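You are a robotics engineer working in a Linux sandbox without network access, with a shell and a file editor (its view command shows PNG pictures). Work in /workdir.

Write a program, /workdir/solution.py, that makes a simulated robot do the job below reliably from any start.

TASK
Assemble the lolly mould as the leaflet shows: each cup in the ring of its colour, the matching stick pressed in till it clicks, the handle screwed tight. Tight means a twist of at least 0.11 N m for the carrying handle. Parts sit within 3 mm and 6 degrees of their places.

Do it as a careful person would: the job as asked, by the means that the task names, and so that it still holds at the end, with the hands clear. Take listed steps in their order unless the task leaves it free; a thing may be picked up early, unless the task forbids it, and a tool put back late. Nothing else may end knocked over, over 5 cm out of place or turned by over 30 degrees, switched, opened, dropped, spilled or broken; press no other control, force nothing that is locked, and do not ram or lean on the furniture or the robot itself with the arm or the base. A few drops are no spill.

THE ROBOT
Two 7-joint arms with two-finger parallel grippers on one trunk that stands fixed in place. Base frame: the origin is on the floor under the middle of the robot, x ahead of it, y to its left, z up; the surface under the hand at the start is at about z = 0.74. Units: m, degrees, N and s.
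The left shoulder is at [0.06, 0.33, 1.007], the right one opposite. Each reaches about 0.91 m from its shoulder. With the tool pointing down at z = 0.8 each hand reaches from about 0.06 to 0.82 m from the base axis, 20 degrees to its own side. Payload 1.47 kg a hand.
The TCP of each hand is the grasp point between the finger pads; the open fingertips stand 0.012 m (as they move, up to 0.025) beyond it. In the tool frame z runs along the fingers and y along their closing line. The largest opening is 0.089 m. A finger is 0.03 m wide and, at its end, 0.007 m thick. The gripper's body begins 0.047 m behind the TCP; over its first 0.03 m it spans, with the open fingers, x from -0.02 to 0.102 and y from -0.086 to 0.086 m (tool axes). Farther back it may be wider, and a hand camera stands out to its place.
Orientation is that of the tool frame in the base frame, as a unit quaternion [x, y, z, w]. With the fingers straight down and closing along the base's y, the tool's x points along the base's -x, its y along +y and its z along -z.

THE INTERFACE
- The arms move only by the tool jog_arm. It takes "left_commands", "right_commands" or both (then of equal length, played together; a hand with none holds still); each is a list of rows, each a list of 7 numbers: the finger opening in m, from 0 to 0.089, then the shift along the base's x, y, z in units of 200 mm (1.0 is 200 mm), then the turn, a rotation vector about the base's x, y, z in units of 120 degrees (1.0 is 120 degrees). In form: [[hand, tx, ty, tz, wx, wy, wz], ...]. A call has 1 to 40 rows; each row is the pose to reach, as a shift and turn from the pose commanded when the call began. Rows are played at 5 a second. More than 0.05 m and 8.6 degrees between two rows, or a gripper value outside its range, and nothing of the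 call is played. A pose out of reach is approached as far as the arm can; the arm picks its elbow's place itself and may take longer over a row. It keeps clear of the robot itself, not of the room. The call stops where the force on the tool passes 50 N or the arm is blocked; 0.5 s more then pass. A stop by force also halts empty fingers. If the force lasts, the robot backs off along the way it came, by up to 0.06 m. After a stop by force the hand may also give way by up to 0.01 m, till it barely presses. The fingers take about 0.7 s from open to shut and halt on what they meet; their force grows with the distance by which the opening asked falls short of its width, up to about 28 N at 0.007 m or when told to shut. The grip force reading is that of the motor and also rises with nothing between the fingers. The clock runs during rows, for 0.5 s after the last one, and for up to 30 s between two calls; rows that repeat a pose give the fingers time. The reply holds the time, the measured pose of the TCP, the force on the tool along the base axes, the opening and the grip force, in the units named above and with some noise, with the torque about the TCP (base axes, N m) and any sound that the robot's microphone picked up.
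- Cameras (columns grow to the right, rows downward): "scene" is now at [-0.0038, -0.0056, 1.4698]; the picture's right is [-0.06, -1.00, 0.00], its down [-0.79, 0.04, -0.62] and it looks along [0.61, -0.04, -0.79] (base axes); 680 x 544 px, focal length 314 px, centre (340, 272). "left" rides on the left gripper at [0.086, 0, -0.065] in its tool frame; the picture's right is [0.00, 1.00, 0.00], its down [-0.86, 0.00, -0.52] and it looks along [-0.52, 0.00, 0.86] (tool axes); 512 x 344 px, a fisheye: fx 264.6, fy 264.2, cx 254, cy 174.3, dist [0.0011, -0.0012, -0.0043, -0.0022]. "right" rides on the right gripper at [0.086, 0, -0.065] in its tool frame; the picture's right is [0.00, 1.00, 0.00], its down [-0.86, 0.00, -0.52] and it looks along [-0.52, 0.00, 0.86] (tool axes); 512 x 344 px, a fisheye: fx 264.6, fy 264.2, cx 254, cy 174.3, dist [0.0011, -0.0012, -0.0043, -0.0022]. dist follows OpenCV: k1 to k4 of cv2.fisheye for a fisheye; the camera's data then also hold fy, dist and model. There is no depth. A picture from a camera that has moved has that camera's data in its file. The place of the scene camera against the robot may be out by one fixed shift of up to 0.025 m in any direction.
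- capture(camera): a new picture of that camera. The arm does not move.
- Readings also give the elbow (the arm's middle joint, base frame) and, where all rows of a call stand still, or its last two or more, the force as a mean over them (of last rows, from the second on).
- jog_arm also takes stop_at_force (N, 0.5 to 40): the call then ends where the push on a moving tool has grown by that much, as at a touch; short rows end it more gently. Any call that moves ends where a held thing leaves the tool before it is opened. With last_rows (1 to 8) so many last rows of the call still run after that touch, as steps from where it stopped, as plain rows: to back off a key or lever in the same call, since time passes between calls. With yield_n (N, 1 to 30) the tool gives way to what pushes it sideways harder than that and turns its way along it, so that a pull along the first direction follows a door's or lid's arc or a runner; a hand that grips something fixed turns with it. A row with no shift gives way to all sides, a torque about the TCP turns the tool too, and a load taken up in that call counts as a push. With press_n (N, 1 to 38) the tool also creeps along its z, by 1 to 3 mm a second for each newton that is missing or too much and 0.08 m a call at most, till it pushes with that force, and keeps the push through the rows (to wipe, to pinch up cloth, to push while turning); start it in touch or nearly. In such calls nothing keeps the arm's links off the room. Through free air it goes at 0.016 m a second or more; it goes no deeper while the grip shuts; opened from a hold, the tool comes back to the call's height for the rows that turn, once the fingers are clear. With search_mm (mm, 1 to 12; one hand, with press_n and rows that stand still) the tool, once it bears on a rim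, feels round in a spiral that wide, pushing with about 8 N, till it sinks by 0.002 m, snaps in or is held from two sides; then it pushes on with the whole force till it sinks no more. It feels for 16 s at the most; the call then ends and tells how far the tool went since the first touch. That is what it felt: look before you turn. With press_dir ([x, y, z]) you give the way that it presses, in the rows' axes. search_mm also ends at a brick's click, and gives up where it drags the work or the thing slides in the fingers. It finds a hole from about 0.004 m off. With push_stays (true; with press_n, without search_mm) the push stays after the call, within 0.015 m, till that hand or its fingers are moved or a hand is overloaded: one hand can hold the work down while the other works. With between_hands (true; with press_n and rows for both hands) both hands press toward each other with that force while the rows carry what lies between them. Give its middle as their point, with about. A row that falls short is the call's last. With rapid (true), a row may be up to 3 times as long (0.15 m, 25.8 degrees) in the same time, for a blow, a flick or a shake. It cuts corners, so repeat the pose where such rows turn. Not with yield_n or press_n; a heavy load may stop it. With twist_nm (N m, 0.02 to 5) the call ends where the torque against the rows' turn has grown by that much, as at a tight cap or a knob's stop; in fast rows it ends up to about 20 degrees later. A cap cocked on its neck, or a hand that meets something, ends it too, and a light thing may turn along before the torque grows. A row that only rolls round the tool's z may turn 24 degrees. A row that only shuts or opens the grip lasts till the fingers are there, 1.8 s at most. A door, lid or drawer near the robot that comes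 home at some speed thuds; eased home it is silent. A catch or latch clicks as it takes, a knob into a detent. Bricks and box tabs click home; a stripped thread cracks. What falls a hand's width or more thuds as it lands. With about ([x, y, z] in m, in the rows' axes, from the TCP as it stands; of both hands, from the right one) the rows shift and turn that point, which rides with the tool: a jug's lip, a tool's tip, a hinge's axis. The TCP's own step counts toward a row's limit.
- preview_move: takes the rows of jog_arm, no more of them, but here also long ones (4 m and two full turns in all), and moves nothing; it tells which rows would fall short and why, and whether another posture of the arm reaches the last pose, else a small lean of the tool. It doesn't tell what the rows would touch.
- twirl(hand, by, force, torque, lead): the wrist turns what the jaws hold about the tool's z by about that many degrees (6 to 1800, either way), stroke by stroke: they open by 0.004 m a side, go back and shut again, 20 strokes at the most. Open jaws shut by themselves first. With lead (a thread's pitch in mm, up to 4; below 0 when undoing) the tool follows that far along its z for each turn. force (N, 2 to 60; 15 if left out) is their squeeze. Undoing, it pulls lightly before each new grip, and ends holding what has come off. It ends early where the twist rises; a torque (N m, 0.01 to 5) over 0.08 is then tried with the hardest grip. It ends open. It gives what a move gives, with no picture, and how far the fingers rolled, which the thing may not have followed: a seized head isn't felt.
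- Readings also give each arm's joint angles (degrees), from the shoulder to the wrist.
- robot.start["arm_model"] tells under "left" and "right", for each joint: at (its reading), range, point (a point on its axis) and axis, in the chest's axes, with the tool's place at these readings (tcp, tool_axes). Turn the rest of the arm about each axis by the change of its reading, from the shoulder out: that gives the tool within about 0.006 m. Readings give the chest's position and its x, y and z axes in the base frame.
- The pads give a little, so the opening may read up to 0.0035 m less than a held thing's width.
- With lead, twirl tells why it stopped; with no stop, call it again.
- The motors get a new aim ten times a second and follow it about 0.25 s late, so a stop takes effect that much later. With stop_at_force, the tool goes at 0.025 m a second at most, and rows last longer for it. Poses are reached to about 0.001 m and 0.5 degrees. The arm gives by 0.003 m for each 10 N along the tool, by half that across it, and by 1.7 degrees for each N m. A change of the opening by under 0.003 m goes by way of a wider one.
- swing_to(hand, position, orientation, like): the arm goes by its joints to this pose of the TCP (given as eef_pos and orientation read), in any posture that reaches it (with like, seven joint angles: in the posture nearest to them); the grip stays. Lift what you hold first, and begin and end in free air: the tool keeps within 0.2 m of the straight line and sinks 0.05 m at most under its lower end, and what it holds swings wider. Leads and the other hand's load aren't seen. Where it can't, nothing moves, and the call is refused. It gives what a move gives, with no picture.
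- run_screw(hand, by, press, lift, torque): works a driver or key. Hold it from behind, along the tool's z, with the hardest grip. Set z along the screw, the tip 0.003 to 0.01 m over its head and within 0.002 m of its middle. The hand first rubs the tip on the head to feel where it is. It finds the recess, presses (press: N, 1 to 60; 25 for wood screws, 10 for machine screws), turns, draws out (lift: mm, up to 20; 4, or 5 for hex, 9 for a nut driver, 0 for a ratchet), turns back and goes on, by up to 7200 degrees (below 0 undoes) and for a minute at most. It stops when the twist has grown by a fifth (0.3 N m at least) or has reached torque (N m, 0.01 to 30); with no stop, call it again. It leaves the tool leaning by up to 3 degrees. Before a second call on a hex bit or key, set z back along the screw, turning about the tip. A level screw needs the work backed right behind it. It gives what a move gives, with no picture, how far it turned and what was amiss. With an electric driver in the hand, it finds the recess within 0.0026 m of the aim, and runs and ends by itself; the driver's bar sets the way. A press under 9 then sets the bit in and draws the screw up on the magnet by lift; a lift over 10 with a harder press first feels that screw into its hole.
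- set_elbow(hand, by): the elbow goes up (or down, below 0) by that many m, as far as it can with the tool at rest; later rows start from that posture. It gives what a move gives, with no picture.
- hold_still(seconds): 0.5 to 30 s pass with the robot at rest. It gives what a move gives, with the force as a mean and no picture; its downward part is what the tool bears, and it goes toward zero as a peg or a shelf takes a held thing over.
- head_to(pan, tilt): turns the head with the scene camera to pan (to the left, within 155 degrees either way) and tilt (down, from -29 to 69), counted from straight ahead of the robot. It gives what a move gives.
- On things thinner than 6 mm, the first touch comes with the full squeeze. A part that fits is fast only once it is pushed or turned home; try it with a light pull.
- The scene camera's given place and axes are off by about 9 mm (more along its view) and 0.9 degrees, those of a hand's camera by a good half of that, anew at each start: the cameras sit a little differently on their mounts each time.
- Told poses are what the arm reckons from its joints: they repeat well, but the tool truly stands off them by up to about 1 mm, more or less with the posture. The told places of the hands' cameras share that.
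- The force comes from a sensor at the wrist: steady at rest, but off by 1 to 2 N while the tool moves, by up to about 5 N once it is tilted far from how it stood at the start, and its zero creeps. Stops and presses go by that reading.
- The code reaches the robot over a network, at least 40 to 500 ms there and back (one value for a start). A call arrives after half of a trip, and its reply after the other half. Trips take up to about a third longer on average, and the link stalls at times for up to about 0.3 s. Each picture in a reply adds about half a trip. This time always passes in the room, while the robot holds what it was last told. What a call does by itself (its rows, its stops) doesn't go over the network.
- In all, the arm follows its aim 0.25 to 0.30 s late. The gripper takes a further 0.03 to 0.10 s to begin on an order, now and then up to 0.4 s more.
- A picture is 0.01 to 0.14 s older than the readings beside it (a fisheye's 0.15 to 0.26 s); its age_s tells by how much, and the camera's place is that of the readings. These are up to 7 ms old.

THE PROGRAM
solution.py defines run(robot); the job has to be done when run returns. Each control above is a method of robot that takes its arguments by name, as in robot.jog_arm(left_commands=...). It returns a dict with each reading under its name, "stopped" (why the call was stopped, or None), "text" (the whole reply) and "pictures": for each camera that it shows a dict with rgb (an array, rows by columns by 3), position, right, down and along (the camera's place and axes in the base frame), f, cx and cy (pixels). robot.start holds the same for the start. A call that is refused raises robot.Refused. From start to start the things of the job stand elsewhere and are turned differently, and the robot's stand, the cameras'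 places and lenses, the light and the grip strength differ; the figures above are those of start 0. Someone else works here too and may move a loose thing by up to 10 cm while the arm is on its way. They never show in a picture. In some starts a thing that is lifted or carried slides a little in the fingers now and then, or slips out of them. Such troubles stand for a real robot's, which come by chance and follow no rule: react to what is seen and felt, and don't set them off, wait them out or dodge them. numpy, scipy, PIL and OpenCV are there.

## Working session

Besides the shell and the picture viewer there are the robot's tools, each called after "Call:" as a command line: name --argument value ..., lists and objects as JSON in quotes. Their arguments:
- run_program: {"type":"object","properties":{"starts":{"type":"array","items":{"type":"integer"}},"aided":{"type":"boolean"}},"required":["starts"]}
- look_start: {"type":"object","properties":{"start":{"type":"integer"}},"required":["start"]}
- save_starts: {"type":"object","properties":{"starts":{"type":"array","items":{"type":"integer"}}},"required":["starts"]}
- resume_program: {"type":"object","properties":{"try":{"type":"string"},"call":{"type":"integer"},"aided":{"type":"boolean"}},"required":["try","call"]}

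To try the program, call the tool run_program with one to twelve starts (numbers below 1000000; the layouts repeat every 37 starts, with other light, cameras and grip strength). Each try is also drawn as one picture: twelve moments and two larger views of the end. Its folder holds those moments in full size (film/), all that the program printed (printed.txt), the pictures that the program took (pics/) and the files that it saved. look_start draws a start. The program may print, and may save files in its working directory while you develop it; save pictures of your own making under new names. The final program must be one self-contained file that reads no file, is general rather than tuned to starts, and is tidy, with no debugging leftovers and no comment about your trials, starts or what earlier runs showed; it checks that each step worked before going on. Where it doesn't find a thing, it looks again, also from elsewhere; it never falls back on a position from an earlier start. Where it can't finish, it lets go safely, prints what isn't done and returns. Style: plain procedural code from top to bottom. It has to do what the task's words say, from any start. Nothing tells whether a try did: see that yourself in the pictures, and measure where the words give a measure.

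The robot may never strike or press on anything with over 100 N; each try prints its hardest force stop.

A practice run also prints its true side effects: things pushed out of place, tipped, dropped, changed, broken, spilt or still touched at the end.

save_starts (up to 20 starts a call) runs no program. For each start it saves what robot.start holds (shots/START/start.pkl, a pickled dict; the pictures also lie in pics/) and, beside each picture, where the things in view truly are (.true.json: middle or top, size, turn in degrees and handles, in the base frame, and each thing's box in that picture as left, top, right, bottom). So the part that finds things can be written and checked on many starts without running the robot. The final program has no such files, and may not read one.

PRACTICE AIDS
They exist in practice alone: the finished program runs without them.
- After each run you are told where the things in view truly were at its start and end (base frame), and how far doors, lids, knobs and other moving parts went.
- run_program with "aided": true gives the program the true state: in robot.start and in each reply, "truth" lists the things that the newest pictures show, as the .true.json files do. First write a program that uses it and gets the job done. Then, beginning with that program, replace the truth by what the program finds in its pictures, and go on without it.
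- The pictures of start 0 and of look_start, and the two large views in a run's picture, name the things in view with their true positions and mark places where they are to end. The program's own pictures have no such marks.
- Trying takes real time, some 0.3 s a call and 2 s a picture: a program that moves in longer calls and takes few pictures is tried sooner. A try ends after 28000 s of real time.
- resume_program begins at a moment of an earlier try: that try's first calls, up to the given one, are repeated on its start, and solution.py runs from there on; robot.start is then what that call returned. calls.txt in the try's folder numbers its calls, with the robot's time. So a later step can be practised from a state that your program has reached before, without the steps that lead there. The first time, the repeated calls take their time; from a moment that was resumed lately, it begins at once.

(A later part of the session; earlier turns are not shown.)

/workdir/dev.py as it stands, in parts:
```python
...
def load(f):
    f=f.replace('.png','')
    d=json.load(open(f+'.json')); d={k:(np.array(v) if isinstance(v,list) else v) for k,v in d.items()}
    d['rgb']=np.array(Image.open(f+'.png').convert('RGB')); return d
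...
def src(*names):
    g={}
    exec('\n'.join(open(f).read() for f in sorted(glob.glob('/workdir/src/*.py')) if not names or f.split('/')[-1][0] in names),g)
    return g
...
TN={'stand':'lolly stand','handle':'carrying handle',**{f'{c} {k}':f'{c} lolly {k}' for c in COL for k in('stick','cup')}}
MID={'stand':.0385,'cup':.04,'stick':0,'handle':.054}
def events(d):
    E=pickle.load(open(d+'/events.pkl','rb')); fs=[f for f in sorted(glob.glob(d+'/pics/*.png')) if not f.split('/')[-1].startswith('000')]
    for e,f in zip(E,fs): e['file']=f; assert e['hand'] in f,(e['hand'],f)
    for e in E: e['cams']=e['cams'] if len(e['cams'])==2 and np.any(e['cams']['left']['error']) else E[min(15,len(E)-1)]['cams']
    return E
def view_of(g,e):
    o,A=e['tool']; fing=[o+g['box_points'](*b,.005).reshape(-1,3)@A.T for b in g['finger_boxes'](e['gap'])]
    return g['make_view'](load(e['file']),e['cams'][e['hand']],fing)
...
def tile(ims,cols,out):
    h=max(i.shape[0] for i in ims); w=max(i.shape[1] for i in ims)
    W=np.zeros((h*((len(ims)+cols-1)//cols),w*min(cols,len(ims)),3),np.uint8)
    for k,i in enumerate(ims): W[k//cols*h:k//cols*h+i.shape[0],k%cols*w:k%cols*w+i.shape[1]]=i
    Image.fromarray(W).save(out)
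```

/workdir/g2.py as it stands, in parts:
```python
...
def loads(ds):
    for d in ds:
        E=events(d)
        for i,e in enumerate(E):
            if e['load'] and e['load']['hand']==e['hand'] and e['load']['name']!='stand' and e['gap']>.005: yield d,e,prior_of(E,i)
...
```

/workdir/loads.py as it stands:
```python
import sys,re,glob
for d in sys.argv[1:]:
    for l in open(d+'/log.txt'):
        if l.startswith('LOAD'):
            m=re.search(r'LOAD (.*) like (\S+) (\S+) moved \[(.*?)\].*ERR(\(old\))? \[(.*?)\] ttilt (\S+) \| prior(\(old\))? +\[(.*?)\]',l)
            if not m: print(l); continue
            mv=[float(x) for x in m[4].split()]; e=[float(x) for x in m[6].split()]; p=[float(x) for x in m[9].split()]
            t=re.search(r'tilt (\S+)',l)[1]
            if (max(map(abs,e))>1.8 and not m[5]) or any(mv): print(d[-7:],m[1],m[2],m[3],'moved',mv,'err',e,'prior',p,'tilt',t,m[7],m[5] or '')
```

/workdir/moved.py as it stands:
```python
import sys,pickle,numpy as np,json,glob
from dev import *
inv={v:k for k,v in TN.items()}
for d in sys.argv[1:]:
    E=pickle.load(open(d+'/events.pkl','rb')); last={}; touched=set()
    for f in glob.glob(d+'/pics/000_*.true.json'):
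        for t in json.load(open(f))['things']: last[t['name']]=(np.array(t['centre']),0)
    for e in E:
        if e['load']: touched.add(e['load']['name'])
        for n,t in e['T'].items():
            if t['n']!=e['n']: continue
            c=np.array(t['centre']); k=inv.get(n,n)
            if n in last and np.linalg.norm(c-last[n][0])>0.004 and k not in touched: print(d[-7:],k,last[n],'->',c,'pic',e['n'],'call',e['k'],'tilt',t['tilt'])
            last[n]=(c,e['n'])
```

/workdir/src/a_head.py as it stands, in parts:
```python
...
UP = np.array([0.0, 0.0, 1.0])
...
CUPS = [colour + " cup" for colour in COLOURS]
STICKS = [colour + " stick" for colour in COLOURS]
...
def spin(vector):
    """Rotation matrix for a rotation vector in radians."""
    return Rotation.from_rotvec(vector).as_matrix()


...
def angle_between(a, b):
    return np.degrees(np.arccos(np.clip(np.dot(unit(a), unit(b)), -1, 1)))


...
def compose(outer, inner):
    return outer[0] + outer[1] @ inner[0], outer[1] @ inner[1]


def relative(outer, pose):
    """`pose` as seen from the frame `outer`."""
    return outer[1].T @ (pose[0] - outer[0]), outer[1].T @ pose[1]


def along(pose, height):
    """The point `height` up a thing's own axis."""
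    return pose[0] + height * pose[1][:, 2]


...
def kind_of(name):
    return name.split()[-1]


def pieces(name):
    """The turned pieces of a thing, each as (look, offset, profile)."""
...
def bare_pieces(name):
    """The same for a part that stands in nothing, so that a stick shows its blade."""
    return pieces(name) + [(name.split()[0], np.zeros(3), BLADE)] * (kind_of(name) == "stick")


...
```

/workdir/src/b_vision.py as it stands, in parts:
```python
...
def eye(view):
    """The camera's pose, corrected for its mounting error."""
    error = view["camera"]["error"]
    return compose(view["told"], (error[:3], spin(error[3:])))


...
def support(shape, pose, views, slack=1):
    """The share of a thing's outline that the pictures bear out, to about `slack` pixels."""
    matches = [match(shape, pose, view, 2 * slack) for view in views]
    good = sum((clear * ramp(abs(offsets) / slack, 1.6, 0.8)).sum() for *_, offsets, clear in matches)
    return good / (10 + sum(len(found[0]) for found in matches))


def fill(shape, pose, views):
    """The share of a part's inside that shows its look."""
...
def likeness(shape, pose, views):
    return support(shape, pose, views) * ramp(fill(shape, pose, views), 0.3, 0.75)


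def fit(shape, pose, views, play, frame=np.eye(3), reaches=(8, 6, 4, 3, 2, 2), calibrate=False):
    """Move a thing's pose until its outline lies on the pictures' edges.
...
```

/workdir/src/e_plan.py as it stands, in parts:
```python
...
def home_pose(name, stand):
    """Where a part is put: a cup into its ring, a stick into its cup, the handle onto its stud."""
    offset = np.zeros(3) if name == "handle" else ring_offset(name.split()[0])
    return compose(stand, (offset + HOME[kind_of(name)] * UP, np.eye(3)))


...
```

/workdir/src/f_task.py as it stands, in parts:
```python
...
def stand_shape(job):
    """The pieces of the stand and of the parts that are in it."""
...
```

```bash
cd /workdir; ls runs/011_start18/pics | tail -30 | tr '\n' ' '; python - <<'E'
from dev import *
E=events('runs/011_start18')
ims=[np.array(Image.open(E[k]['file']).convert('RGB')) for k in (-9,-11,-13,-3)]
tile([cv2.resize(i,None,fx=1.5,fy=1.5) for i in ims],2,'v/a.png')
E
```

```text
384_right.json 384_right.png 388_left.json 388_left.png 389_right.json 389_right.png 392_left.json 392_left.png 393_right.json 393_right.png 395_left.json 395_left.png 396_right.json 396_right.png 398_left.json 398_left.png 399_right.json 399_right.png 404_left.json 404_left.png 406_left.json 406_left.png 408_left.json 408_left.png 413_right.json 413_right.png 415_right.json 415_right.png 417_right.json 417_right.png 
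```

View /workdir/v/a.png

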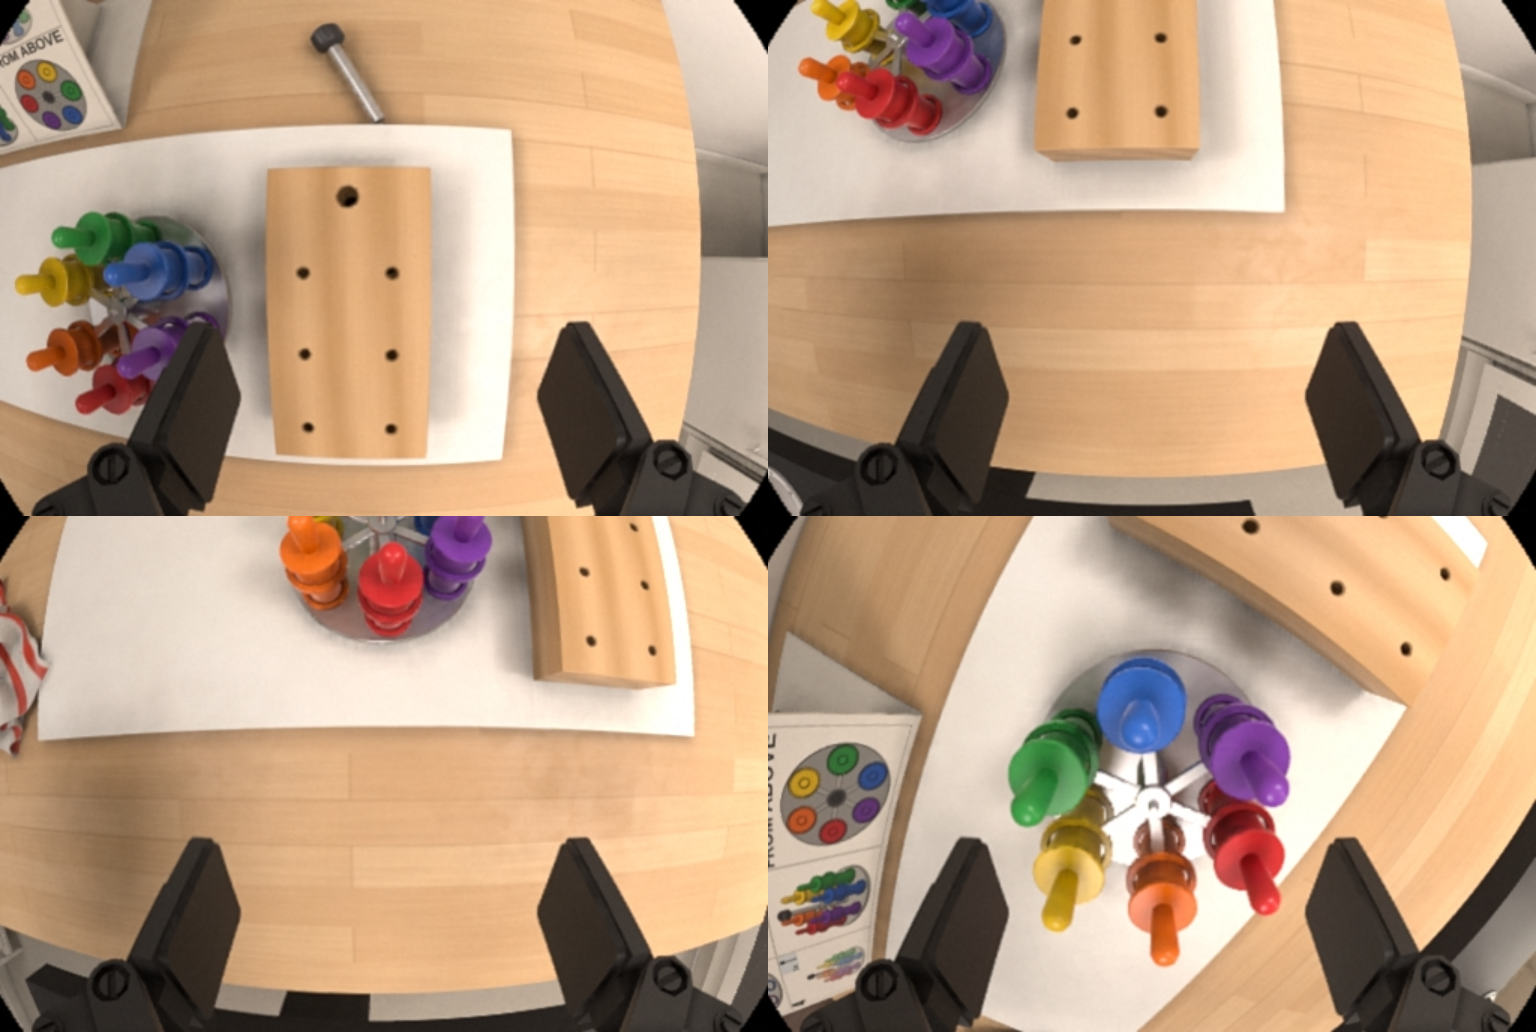

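```bash
cd /workdir; cat > ins.py <<'E'
import sys,re,numpy as np
S=[];C=[];H=[]
for d in sys.argv[1:]:
    L=open(d+'/log.txt').read().split('\n'); name=None
    for i,l in enumerate(L):
        if l.startswith('PLAN') and "'name'" in l: name=re.search(r"'name': '(.*?)'",l)[1]; home="'home': True" in l
        if l.startswith('AIM'): z=float(l.split('[')[1].split()[2]); seq=[]
        m=re.search(r"jog_a . n(\d+) (\{.*?\})? ?p\[(.*?)\] F\[(.*?)\]",l)
        if m and name and m[2] and home and any(x.startswith('AIM') for x in L[max(0,i-22):i]) and not any(x.startswith('WORK') for x in L[max(k for k in range(i) if L[k].startswith('AIM')):i]):
            seq.append((round((float(m[3].split(',')[2])-z)*1000,1),float(m[4].split(',')[2]),'S' if 'snap' in l else 'search' if 'search' in m[2] else ''))
            if len(seq)==1: (S if 'stick' in name else C if 'cup' in name else H).append((d[-7:],name,seq))
for nm,X in (('stick',S),('cup',C),('handle',H)):
    e=np.array([s[-1][0] for *_,s in X]); print(nm,len(X),'final',np.percentile(e,[0,5,50,95,100]),'F',np.percentile([s[-1][1] for *_,s in X],[0,50,100]))
    for x in X:
        if len(x[2])>2 or nm=='handle': print('   ',x)
print(S[:3])
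E
python ins.py runs/011_*; grep -h twirl runs/011_start{0,1,2}/log.txt | sed -E 's/(left|right) joints allow.*\]//' | cut -c1-330 | head -9
```

```text
stick 66 final [-1.    -0.6    0.     0.375  0.5  ] F [ 0.4   8.05 10.9 ]
    ('_start1', 'orange stick', [(8.0, 0.2, ''), (1.2, 8.4, ''), (-0.2, 1.8, 'S')])
    ('_start8', 'green stick', [(7.7, -1.0, ''), (1.2, 7.2, ''), (-0.1, 0.4, 'S')])
cup 71 final [-1.9  -1.05 -0.2   1.6   2.  ] F [-0.5  0.5  1.3]
    ('_start2', 'red cup', [(7.9, -0.3, ''), (2.4, 0.6, ''), (5.4, 0.1, ''), (2.0, 0.4, '')])
handle 10 final [-0.2   -0.155  0.2    1.43   1.7  ] F [-1.8  -0.35  0.7 ]
    ('_start0', 'handle', [(7.6, -1.0, ''), (0.7, -1.2, '')])
    ('_start1', 'handle', [(7.6, -0.3, ''), (0.1, -0.9, '')])
    ('start12', 'handle', [(8.0, -0.6, ''), (0.2, 0.2, '')])
    ('start13', 'handle', [(7.9, -0.4, ''), (0.2, 0.2, '')])
    ('start14', 'handle', [(7.7, -0.3, ''), (-0.1, 0.2, '')])
    ('start17', 'handle', [(7.1, -0.4, ''), (-0.2, -1.1, '')])
    ('start19', 'handle', [(8.0, 0.0, ''), (1.7, -0.3, '')])
    ('_start2', 'handle', [(8.0, -0.4, ''), (0.5, 0.7, '')])
    ('_start7', 'handle', [(7.9, -0.9, ''), (1.1, -1.8, '')])
    ('_start8', 'handle', [(8.3, -1.7, ''), (0.2, -0.4, '')])
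[('_start0', 'green stick', [(8.2, -0.3, ''), (-0.1, 8.8, 'S')]), ('_start0', 'purple stick', [(7.1, -0.3, ''), (0.0, 8.0, 'S')]), ('_start0', 'blue stick', [(8.3, -0.5, ''), (-0.2, 8.9, 'S')])]
  #281 t658 twirl r n0 {'by': 900, 'force': 20, 'torque': 0.22, 'lead': 1} p[0.6371, -0.0195, 0.9285] F[-0.1, 0.5, -0.3] T0.01 g0.044 e1.20 j[20, 41, 13, 66, -10, 74, 5] fingers rolled: 900.0 | strokes: 7
  #282 t720 twirl r n0 {'by': 900, 'force': 20, 'torque': 0.22, 'lead': 1} p[0.6369, -0.0195, 0.9262] F[-0.3, 0.4, -0.5] T0.01 g0.0436 e1.20 j[23, 40, 9, 68, -8, 73, 5] fingers rolled: 900.0 | strokes: 7
  #283 t757 twirl r n0 {'by': 900, 'force': 20, 'torque': 0.22, 'lead': 1} p[0.6372, -0.0194, 0.9241] F[-0.6, 0.6, -0.2] T0.02 g0.0432 e1.20 j[25, 40, 6, 67, -5, 73, 19] fingers rolled: 365.0 | strokes: 5 | stopped: the twist at the wrist rose to the torque asked for
  #396 t971 twirl l n0 {'by': 900, 'force': 20, 'torque': 0.22, 'lead': 1} p[0.6521, 0.0372, 0.9276] F[0.4, 0.3, 0.3] T0.0 g0.044 e1.19 j[22, 41, 7, 66, -4, 73, 2] fingers rolled: 900.0 | strokes: 7
  #397 t1033 twirl l n0 {'by': 900, 'force': 20, 'torque': 0.22, 'lead': 1} p[0.6518, 0.0378, 0.9249] F[0.2, 0.0, 0.3] T0.01 g0.0436 e1.19 j[22, 41, 6, 66, -3, 72, 1] fingers rolled: 900.0 | strokes: 7
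  #398 t1068 twirl l n0 {'by': 900, 'force': 20, 'torque': 0.22, 'lead': 1} p[0.6517, 0.0384, 0.9235] F[0.2, 0.1, 0.4] T0.01 g0.0432 e1.20 j[20, 40, 9, 67, -5, 72, -15] fingers rolled: 354.0 | strokes: 5 | stopped: the twist at the wrist rose to the torque asked for
  #296 t630 twirl r n0 {'by': 900, 'force': 20, 'torque': 0.22, 'lead': 1} p[0.5589, -0.0649, 0.9277] F[-0.3, 0.7, 0.2] T0.0 g0.044 e1.26 j[18, 21, 12, 97, -5, 64, 4] fingers rolled: 900.0 | strokes: 7
  #297 t693 twirl r n0 {'by': 900, 'force': 20, 'torque': 0.22, 'lead': 1} p[0.5587, -0.0646, 0.9252] F[-0.5, 0.4, -0.1] T0.0 g0.044 e1.26 j[18, 21, 12, 97, -6, 63, 4] fingers rolled: 900.0 | strokes: 7
  #298 t737 twirl r n0 {'by': 900, 'force': 20, 'torque': 0.22, 'lead': 1} p[0.5591, -0.0649, 0.9239] F[-0.3, 0.7, -0.1] T-0.01 g0.0435 e1.26 j[5, 23, 28, 97, -13, 63, -103] fingers rolled: 366.0 | strokes: 6 | stopped: the twist at the wrist rose to the torque asked for
```

```bash
cd /workdir; for s in 0 1 2 7 8 12 13 14 17 18 19 23; do python - $s <<'E'
import sys,re,numpy as np
t=open(f'runs/011_start{sys.argv[1]}/log.txt').read()
e=np.array([float(x) for x in re.findall(r' e(\d\.\d+) j',t)])
tr=[float(x) for x in re.findall(r'TRACK [a-z ]+ (\d\.\d+)',t)]; ts=[float(x) for x in re.findall(r'TSTAND (\d\.\d+)',t)]; st=re.findall(r'STAND sup (\S+)',t)
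fd=[float(x) for x in re.findall(r'find [a-z ]+ (\d\.\d+)',t)]
print(sys.argv[1],'elbow min',e.min(),'track',sorted(tr)[:3],'tstand',sorted(ts)[:3],'stand',st,'find',sorted(fd)[:3],'t',re.findall(r' t(\d+) ',t)[-1])
E
done; cat g2.py
```

```text
0 elbow min 1.1 track [0.44, 0.63, 0.65] tstand [0.49, 0.49, 0.49] stand ['0.74'] find [0.66, 0.69, 0.69] t 763
1 elbow min 1.08 track [0.63, 0.65, 0.66] tstand [0.43, 0.45, 0.47] stand ['0.73', '0.74', '0.6'] find [0.56, 0.63, 0.63] t 1074
2 elbow min 1.09 track [0.49, 0.68, 0.69] tstand [0.46, 0.46, 0.48] stand ['0.73', '0.74'] find [0.63, 0.65, 0.66] t 744
7 elbow min 1.05 track [0.63, 0.73, 0.75] tstand [0.45, 0.46, 0.48] stand ['0.7', '0.72', '0.64'] find [0.55, 0.55, 0.62] t 956
8 elbow min 0.9 track [0.43, 0.55, 0.62] tstand [0.43, 0.44, 0.44] stand ['0.75', '0.54', '0.56'] find [0.59, 0.67, 0.68] t 910
12 elbow min 1.02 track [0.63, 0.68, 0.69] tstand [0.41, 0.46, 0.46] stand ['0.71', '0.52'] find [0.58, 0.59, 0.63] t 798
13 elbow min 1.11 track [0.47, 0.59, 0.64] tstand [0.47, 0.51, 0.52] stand ['0.74'] find [0.6, 0.7, 0.73] t 678
14 elbow min 1.1 track [0.6, 0.65, 0.69] tstand [0.44, 0.46, 0.46] stand ['0.75', '0.74'] find [0.7, 0.7, 0.71] t 804
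17 elbow min 1.14 track [0.54, 0.62, 0.64] tstand [0.48, 0.5, 0.5] stand ['0.73', '0.75'] find [0.64, 0.67, 0.7] t 784
18 elbow min 1.09 track [0.54, 0.6, 0.75] tstand [0.42, 0.44, 0.44] stand ['0.72', '0.71', '0.56', '0.61', '0.65'] find [0.64, 0.66, 0.7] t 783
19 elbow min 1.05 track [0.53, 0.55, 0.58] tstand [0.33, 0.49, 0.49] stand ['0.67', '0.57'] find [0.59, 0.67, 0.69] t 836
23 elbow min 1.14 track [0.6, 0.64, 0.66] tstand [0.54, 0.57, 0.58] stand ['0.72', '0.71', '0.57', '0.52'] find [0.32, 0.37, 0.6] t 734
from dev import *
import sys
G=src(); globals().update(G)
def prior_of(E,i):
    e=E[i]; j=i
    while E[j-1]['load'] and E[j-1]['load']['name']==e['load']['name']: j-=1
    return E[j]['load']['held']
def loads(ds):
    for d in ds:
        E=events(d)
        for i,e in enumerate(E):
            if e['load'] and e['load']['hand']==e['hand'] and e['load']['name']!='stand' and e['gap']>.005: yield d,e,prior_of(E,i)
if __name__=='__main__':
  for d,e,held in loads(sys.argv[1:]):
    n=e['load']['name']; v=view_of(G,e); t=e['tool']; sh=pieces(n)
    if 'stick' in n: sh=sh+[(sh[0][0],np.zeros(3),BLADE)]
    p0=compose(t,held); T=e['T'][TN[n]]
    tight=fit(sh,p0,[v],(.0007,.0005,.0007,1,.7,1),frame=t[1],reaches=(5,4,3))
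    p=fit(sh,p0,[v],(.003,.0005,.003,1.5,5,1.5),frame=t[1],reaches=(8,6,4,3,3))
    er=lambda p:(t[1].T@(along(p,MID[kind_of(n)])-T['centre'])*1000).round(1)
    ang=lambda p:round(np.degrees(np.arctan2(*(t[1].T@p[1][:,2])[[0,2]]*[1,-1])),1)
    print(d[-2:],e['n'],n,f'a0 {ang(p0)}',er(p0),f'| tight {support(sh,tight,[v],2):.2f} {ang(tight)-ang(p0):.1f}',er(tight),f'| free {support(sh,p,[v],2):.2f} {ang(p)-ang(p0):.1f}',er(p))
```

```bash
cd /workdir; nproc; cp -r src src_v2
cat > g4.py <<'E'
# bench for track_load: simulated slides by perturbing the prior
import os; os.environ['OMP_NUM_THREADS']='1'; os.environ['OPENBLAS_NUM_THREADS']='1'
from g2 import *
import multiprocessing as mp
cv2.setNumThreads(0)
def cands(a):
    d,e,held,seed=a; n=e['load']['name']; v=view_of(G,e); t=e['tool']; sh=bare_pieces(n); rng=np.random.default_rng(seed); out=[]
    for trial in range(3):
        dx,dz,turn=(0,0,0) if trial==0 else (rng.normal(0,.002),rng.uniform(-.009,.009),0) if trial==1 else (rng.normal(0,.003),rng.normal(0,.004),rng.uniform(-15,15))
        prior=compose((np.array([dx,0,dz]),spin(np.radians([0,turn,0]))),held); C=[]
        def add(tag,start,play,reaches):
            p=fit(sh,compose(t,start),[v],play,frame=t[1],reaches=reaches); C.append((tag,relative(t,p),support(sh,p,[v],2),support(sh,p,[v],1)))
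        add('s0',prior,(.0007,.0005,.0007,1,.7,1),(5,4,3)); add('s1',prior,(.0015,.001,.0015,1,.5,1),(8,6,4,3))
        for tn in (0,-10,10,-20,20):
            for sl in (0,-.006,.006,-.012,.012):
                st=compose((np.zeros(3),spin(np.radians([0,tn,0]))),prior); st=(st[0]+sl*st[1][:,2],st[1])
                add(('t',tn,sl),st,(.003,.0007,.003,1,.5 if tn==0 else 4,1),(8,6,4,3,3))
        out.append((d,e['n'],n,trial,held,prior,C))
    return out
if __name__=='__main__':
    A=[(d,e,h,k) for k,(d,e,h) in enumerate(loads(sys.argv[1:])) if e['T'][TN[e['load']['name']]]['n']==e['n'] and np.linalg.norm(along(compose(e['tool'],h),MID[kind_of(e['load']['name'])])-e['T'][TN[e['load']['name']]]['centre'])<.0036]
    print(len(A),flush=True)
    with mp.Pool() as P: R=sum(P.map(cands,A[::2],4),[])
    pickle.dump(R,open('v/bench.pkl','wb'))
E
time timeout 570 python g4.py runs/011_*
```

```text
2
333
real	1m39.559s
user	3m1.943s
sys	0m1.002s
```

```bash
cd /workdir; cat > g5.py <<'E'
from dev import *
G=src('a'); globals().update(G)
R=pickle.load(open('v/bench.pkl','rb'))
def diff(a,b):
    # lateral and axial error of the origin end, tilt
    d=b[0]-a[0]; ax=d@a[1][:,2]; return np.linalg.norm(d-ax*a[1][:,2])*1000,abs(ax)*1000,angle_between(a[1][:,2],b[1][:,2])
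def shift(a,b):
    return np.linalg.norm(relative(a,(np.zeros(3),np.eye(3)))[0]-relative(b,(np.zeros(3),np.eye(3)))[0])*1000,angle_between(a[1][:,2],b[1][:,2])
def ev(label,rule):
    o=label.ljust(34)
    for kind in ('cup','stick','handle'):
        o+=f' |{kind}'
        for trial in range(3):
            X=np.array([diff(h,rule(p,C)) for d,n,name,t,h,p,C in R if t==trial and kind in name])
            bad=((X[:,0]>2.5)|(X[:,1]>2.5)|(X[:,2]>4)).mean(); o+=f' {bad:.2f}/{np.median(X[:,0]):.1f}'
    print(o)
ev('none',lambda p,C:p)
def mk(base,marg,ks,kt,si=2,pure=False):
    def rule(p,C):
        best,r=max(C[k][si] for k in base)+marg,p
        for c in C[1:]:
            if pure and c[0]!='s1' and c[0][1]!=0: continue
            s,a=shift(p,c[1]); m=c[si]-ks*s-kt*a
            if m>best: best,r=m,c[1]
        return r
    return rule
ev('old',mk([0],.2,0,0))
for base in ([0],):
  for si in (2,3):
    for marg in (.05,.1,.15,.2):
        for ks,kt in ((.01,.005),(.01,.015),(.02,.02)):
            ev(f'{base} {si} {marg} {ks} {kt}',mk(base,marg,ks,kt,si))
for kind in ('cup','stick','handle'):
    X=np.array([[C[0][2],C[1][2],max(c[2] for c in C),C[0][3],C[1][3],max(c[3] for c in C)] for d,n,name,t,h,p,C in R if t==0 and kind in name]); print(kind,len(X),np.percentile(X,[5,50],axis=0).round(2).tolist())
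E
python g5.py
```

```text
none                               |cup 0.00/0.0 0.71/2.2 0.94/10.3 |stick 0.00/0.0 0.67/1.4 0.95/4.2 |handle 0.00/0.0 1.00/1.4 0.92/17.8
old                                |cup 0.00/0.0 0.36/1.4 0.43/1.4 |stick 0.06/0.0 0.56/1.2 0.76/1.4 |handle 0.08/0.0 0.67/1.9 0.58/10.0
[0] 2 0.05 0.01 0.005              |cup 0.06/0.0 0.26/1.4 0.39/1.4 |stick 0.29/0.0 0.62/1.4 0.74/1.4 |handle 0.00/0.0 0.58/1.3 0.58/12.7
[0] 2 0.05 0.01 0.015              |cup 0.00/0.0 0.21/1.3 0.43/1.6 |stick 0.05/0.0 0.50/1.3 0.80/1.8 |handle 0.00/0.0 0.50/1.7 0.83/17.5
[0] 2 0.05 0.02 0.02               |cup 0.00/0.0 0.24/1.3 0.54/2.5 |stick 0.02/0.0 0.44/1.2 0.80/2.2 |handle 0.00/0.0 0.58/1.0 0.92/18.3
[0] 2 0.1 0.01 0.005               |cup 0.00/0.0 0.28/1.3 0.39/1.4 |stick 0.06/0.0 0.56/1.4 0.76/1.6 |handle 0.00/0.0 0.58/1.7 0.58/10.0
[0] 2 0.1 0.01 0.015               |cup 0.00/0.0 0.22/1.2 0.47/1.8 |stick 0.02/0.0 0.50/1.2 0.82/2.1 |handle 0.00/0.0 0.50/1.3 0.92/17.5
[0] 2 0.1 0.02 0.02                |cup 0.00/0.0 0.26/1.3 0.56/2.7 |stick 0.00/0.0 0.42/1.2 0.83/2.4 |handle 0.00/0.0 0.58/1.3 0.92/17.5
[0] 2 0.15 0.01 0.005              |cup 0.00/0.0 0.31/1.3 0.45/1.6 |stick 0.02/0.0 0.55/1.3 0.77/1.8 |handle 0.00/0.0 0.58/1.3 0.75/15.2
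[0] 2 0.15 0.01 0.015              |cup 0.00/0.0 0.28/1.2 0.48/1.8 |stick 0.00/0.0 0.48/1.2 0.82/2.2 |handle 0.00/0.0 0.58/1.7 0.92/17.5
[0] 2 0.15 0.02 0.02               |cup 0.00/0.0 0.33/1.3 0.67/4.6 |stick 0.00/0.0 0.47/1.3 0.85/2.6 |handle 0.00/0.0 0.92/0.9 0.92/17.5
[0] 2 0.2 0.01 0.005               |cup 0.00/0.0 0.35/1.4 0.51/1.8 |stick 0.02/0.0 0.56/1.3 0.77/1.9 |handle 0.00/0.0 0.92/0.9 0.83/15.3
[0] 2 0.2 0.01 0.015               |cup 0.00/0.0 0.30/1.3 0.58/2.9 |stick 0.00/0.0 0.50/1.2 0.85/2.4 |handle 0.00/0.0 0.92/1.4 0.92/17.5
[0] 2 0.2 0.02 0.02                |cup 0.00/0.0 0.43/1.4 0.73/6.1 |stick 0.00/0.0 0.52/1.2 0.89/3.0 |handle 0.00/0.0 1.00/1.4 0.92/17.8
[0] 3 0.05 0.01 0.005              |cup 0.10/0.0 0.22/1.2 0.31/1.3 |stick 0.38/0.0 0.55/1.2 0.73/1.2 |handle 0.00/0.0 0.42/1.0 0.42/2.2
[0] 3 0.05 0.01 0.015              |cup 0.02/0.0 0.13/1.2 0.43/1.6 |stick 0.11/0.0 0.45/1.1 0.73/1.4 |handle 0.00/0.0 0.50/1.0 0.67/15.3
[0] 3 0.05 0.02 0.02               |cup 0.01/0.0 0.19/1.2 0.52/2.3 |stick 0.06/0.0 0.35/1.1 0.68/1.5 |handle 0.00/0.0 0.50/0.8 0.75/16.5
[0] 3 0.1 0.01 0.005               |cup 0.02/0.0 0.25/1.2 0.37/1.3 |stick 0.12/0.0 0.55/1.2 0.73/1.3 |handle 0.00/0.0 0.50/0.8 0.50/3.3
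[0] 3 0.1 0.01 0.015               |cup 0.02/0.0 0.17/1.1 0.46/1.8 |stick 0.06/0.0 0.44/1.1 0.73/1.4 |handle 0.00/0.0 0.50/0.8 0.67/15.3
[0] 3 0.1 0.02 0.02                |cup 0.01/0.0 0.29/1.2 0.54/2.4 |stick 0.00/0.0 0.39/1.1 0.71/1.6 |handle 0.00/0.0 0.58/1.3 0.75/16.5
[0] 3 0.15 0.01 0.005              |cup 0.02/0.0 0.30/1.2 0.40/1.5 |stick 0.03/0.0 0.56/1.2 0.73/1.3 |handle 0.00/0.0 0.58/1.3 0.50/3.3
[0] 3 0.15 0.01 0.015              |cup 0.01/0.0 0.24/1.1 0.49/2.0 |stick 0.02/0.0 0.47/1.1 0.74/1.5 |handle 0.00/0.0 0.58/1.3 0.75/16.5
[0] 3 0.15 0.02 0.02               |cup 0.00/0.0 0.36/1.2 0.61/3.1 |stick 0.00/0.0 0.44/1.2 0.77/2.4 |handle 0.00/0.0 0.92/1.4 0.83/17.8
[0] 3 0.2 0.01 0.005               |cup 0.01/0.0 0.42/1.4 0.44/1.7 |stick 0.02/0.0 0.55/1.2 0.73/1.4 |handle 0.00/0.0 0.83/1.7 0.50/3.3
[0] 3 0.2 0.01 0.015               |cup 0.00/0.0 0.37/1.3 0.54/2.5 |stick 0.00/0.0 0.50/1.1 0.77/2.2 |handle 0.00/0.0 0.83/1.7 0.75/15.3
[0] 3 0.2 0.02 0.02                |cup 0.00/0.0 0.48/1.4 0.74/6.1 |stick 0.00/0.0 0.47/1.2 0.77/2.5 |handle 0.00/0.0 1.00/1.4 0.92/17.8
cup 89 [[0.45, 0.49, 0.55, 0.34, 0.4, 0.45], [0.66, 0.67, 0.7, 0.56, 0.56, 0.59]]
stick 66 [[0.25, 0.29, 0.34, 0.2, 0.22, 0.29], [0.58, 0.58, 0.73, 0.55, 0.55, 0.67]]
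handle 12 [[0.47, 0.47, 0.56, 0.43, 0.43, 0.47], [0.63, 0.64, 0.66, 0.53, 0.57, 0.62]]
```

```bash
cd /workdir; cat > g6.py <<'E'
# presence / height check of parts at home, from look_round triples
from dev import *
import sys
G=src(); globals().update(G)
out={}
for d in sys.argv[1:]:
    E=events(d); L=open(d+'/log.txt').read().split('\n'); n=0; trip=[]
    for l in L:
        if ' pic ' in l: n=int(l.split(' pic ')[1].split()[0])
        if l.startswith('CUPCHECK'): trip.append((n-3,n))
        if l.startswith('STAND sup'): trip.append((n-3,n))
    for a,b in trip:
        V=[view_of(G,{**e,'cams':E[min(b,len(E)-1)]['cams']}) for e in E[a:b]]; e=E[b-1]
        T=e['T']['lolly stand']
        if T['tilt']>1 or b>=len(E) and 'stand' not in e['things']: continue
        st=E[min(b,len(E)-1)]['things'].get('stand')
        if np.linalg.norm(along(st,.0385)-T['centre'])>.006: continue
        st=fit(stand_shape({'done':e['done']}),st,V,(0.004, 0.004, 0.0002, 0.1, 0.1, 3))
        for name in CUPS+STICKS:
            cup=name.split()[0]+' cup'; stick=name.split()[0]+' stick'
            if name==cup and stick in e['done'] or name==stick and cup not in e['done']: continue
            h=home_pose(name,st)
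            for dz in ((0,.004) if name in e['done'] else (0,)):
                h2=(h[0]-dz*UP,h[1])
                p=fit(pieces(name),h2,V,(0.002,0.002,0.004,1.5,1.5,1),reaches=(8,5,4,3,2,2))
                out.setdefault((kind_of(name),name in e['done'],dz),[]).append((support(pieces(name),p,V),fill(pieces(name),p,V),likeness(pieces(name),p,V),1000*(along(p,.04)[2]-along(h,.04)[2])))
for k,X in out.items(): print(k,len(X),'\n',np.percentile(X,[0,5,50,95,100],axis=0).T.round(2))
E
python g6.py runs/011_*
```

```text
('cup', False, 0) 115 
 [[  0.07   0.1    0.14   0.28   0.32]
 [  0.14   0.19   0.28   0.36   0.41]
 [  0.     0.     0.     0.03   0.06]
 [-11.41  -7.77  -5.19  -3.24  -0.71]]
('cup', True, 0) 98 
 [[ 0.19  0.24  0.3   0.39  0.43]
 [ 0.74  0.78  0.91  0.98  1.  ]
 [ 0.19  0.24  0.3   0.39  0.43]
 [-6.35 -4.22 -1.93  0.57  2.09]]
('cup', True, 0.004) 98 
 [[ 0.2   0.24  0.3   0.38  0.42]
 [ 0.74  0.79  0.91  0.98  1.  ]
 [ 0.2   0.24  0.3   0.38  0.42]
 [-9.6  -5.29 -2.49 -0.27  1.42]]
('stick', False, 0) 98 
 [[  0.2    0.21   0.32   0.44   0.52]
 [  0.64   0.67   0.77   0.88   0.95]
 [  0.17   0.21   0.29   0.44   0.52]
 [-14.86 -11.64  -5.58  -2.06  -1.32]]
('stick', True, 0) 27 
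 [[ 0.46  0.49  0.59  0.66  0.67]
 [ 0.84  0.88  0.98  1.    1.  ]
 [ 0.46  0.49  0.59  0.66  0.67]
 [-0.22  0.07  1.01  2.36  2.45]]
('stick', True, 0.004) 27 
 [[ 0.44  0.47  0.6   0.66  0.67]
 [ 0.84  0.88  0.98  1.    1.  ]
 [ 0.44  0.47  0.6   0.66  0.67]
 [-0.3  -0.03  0.85  2.17  2.28]]
```

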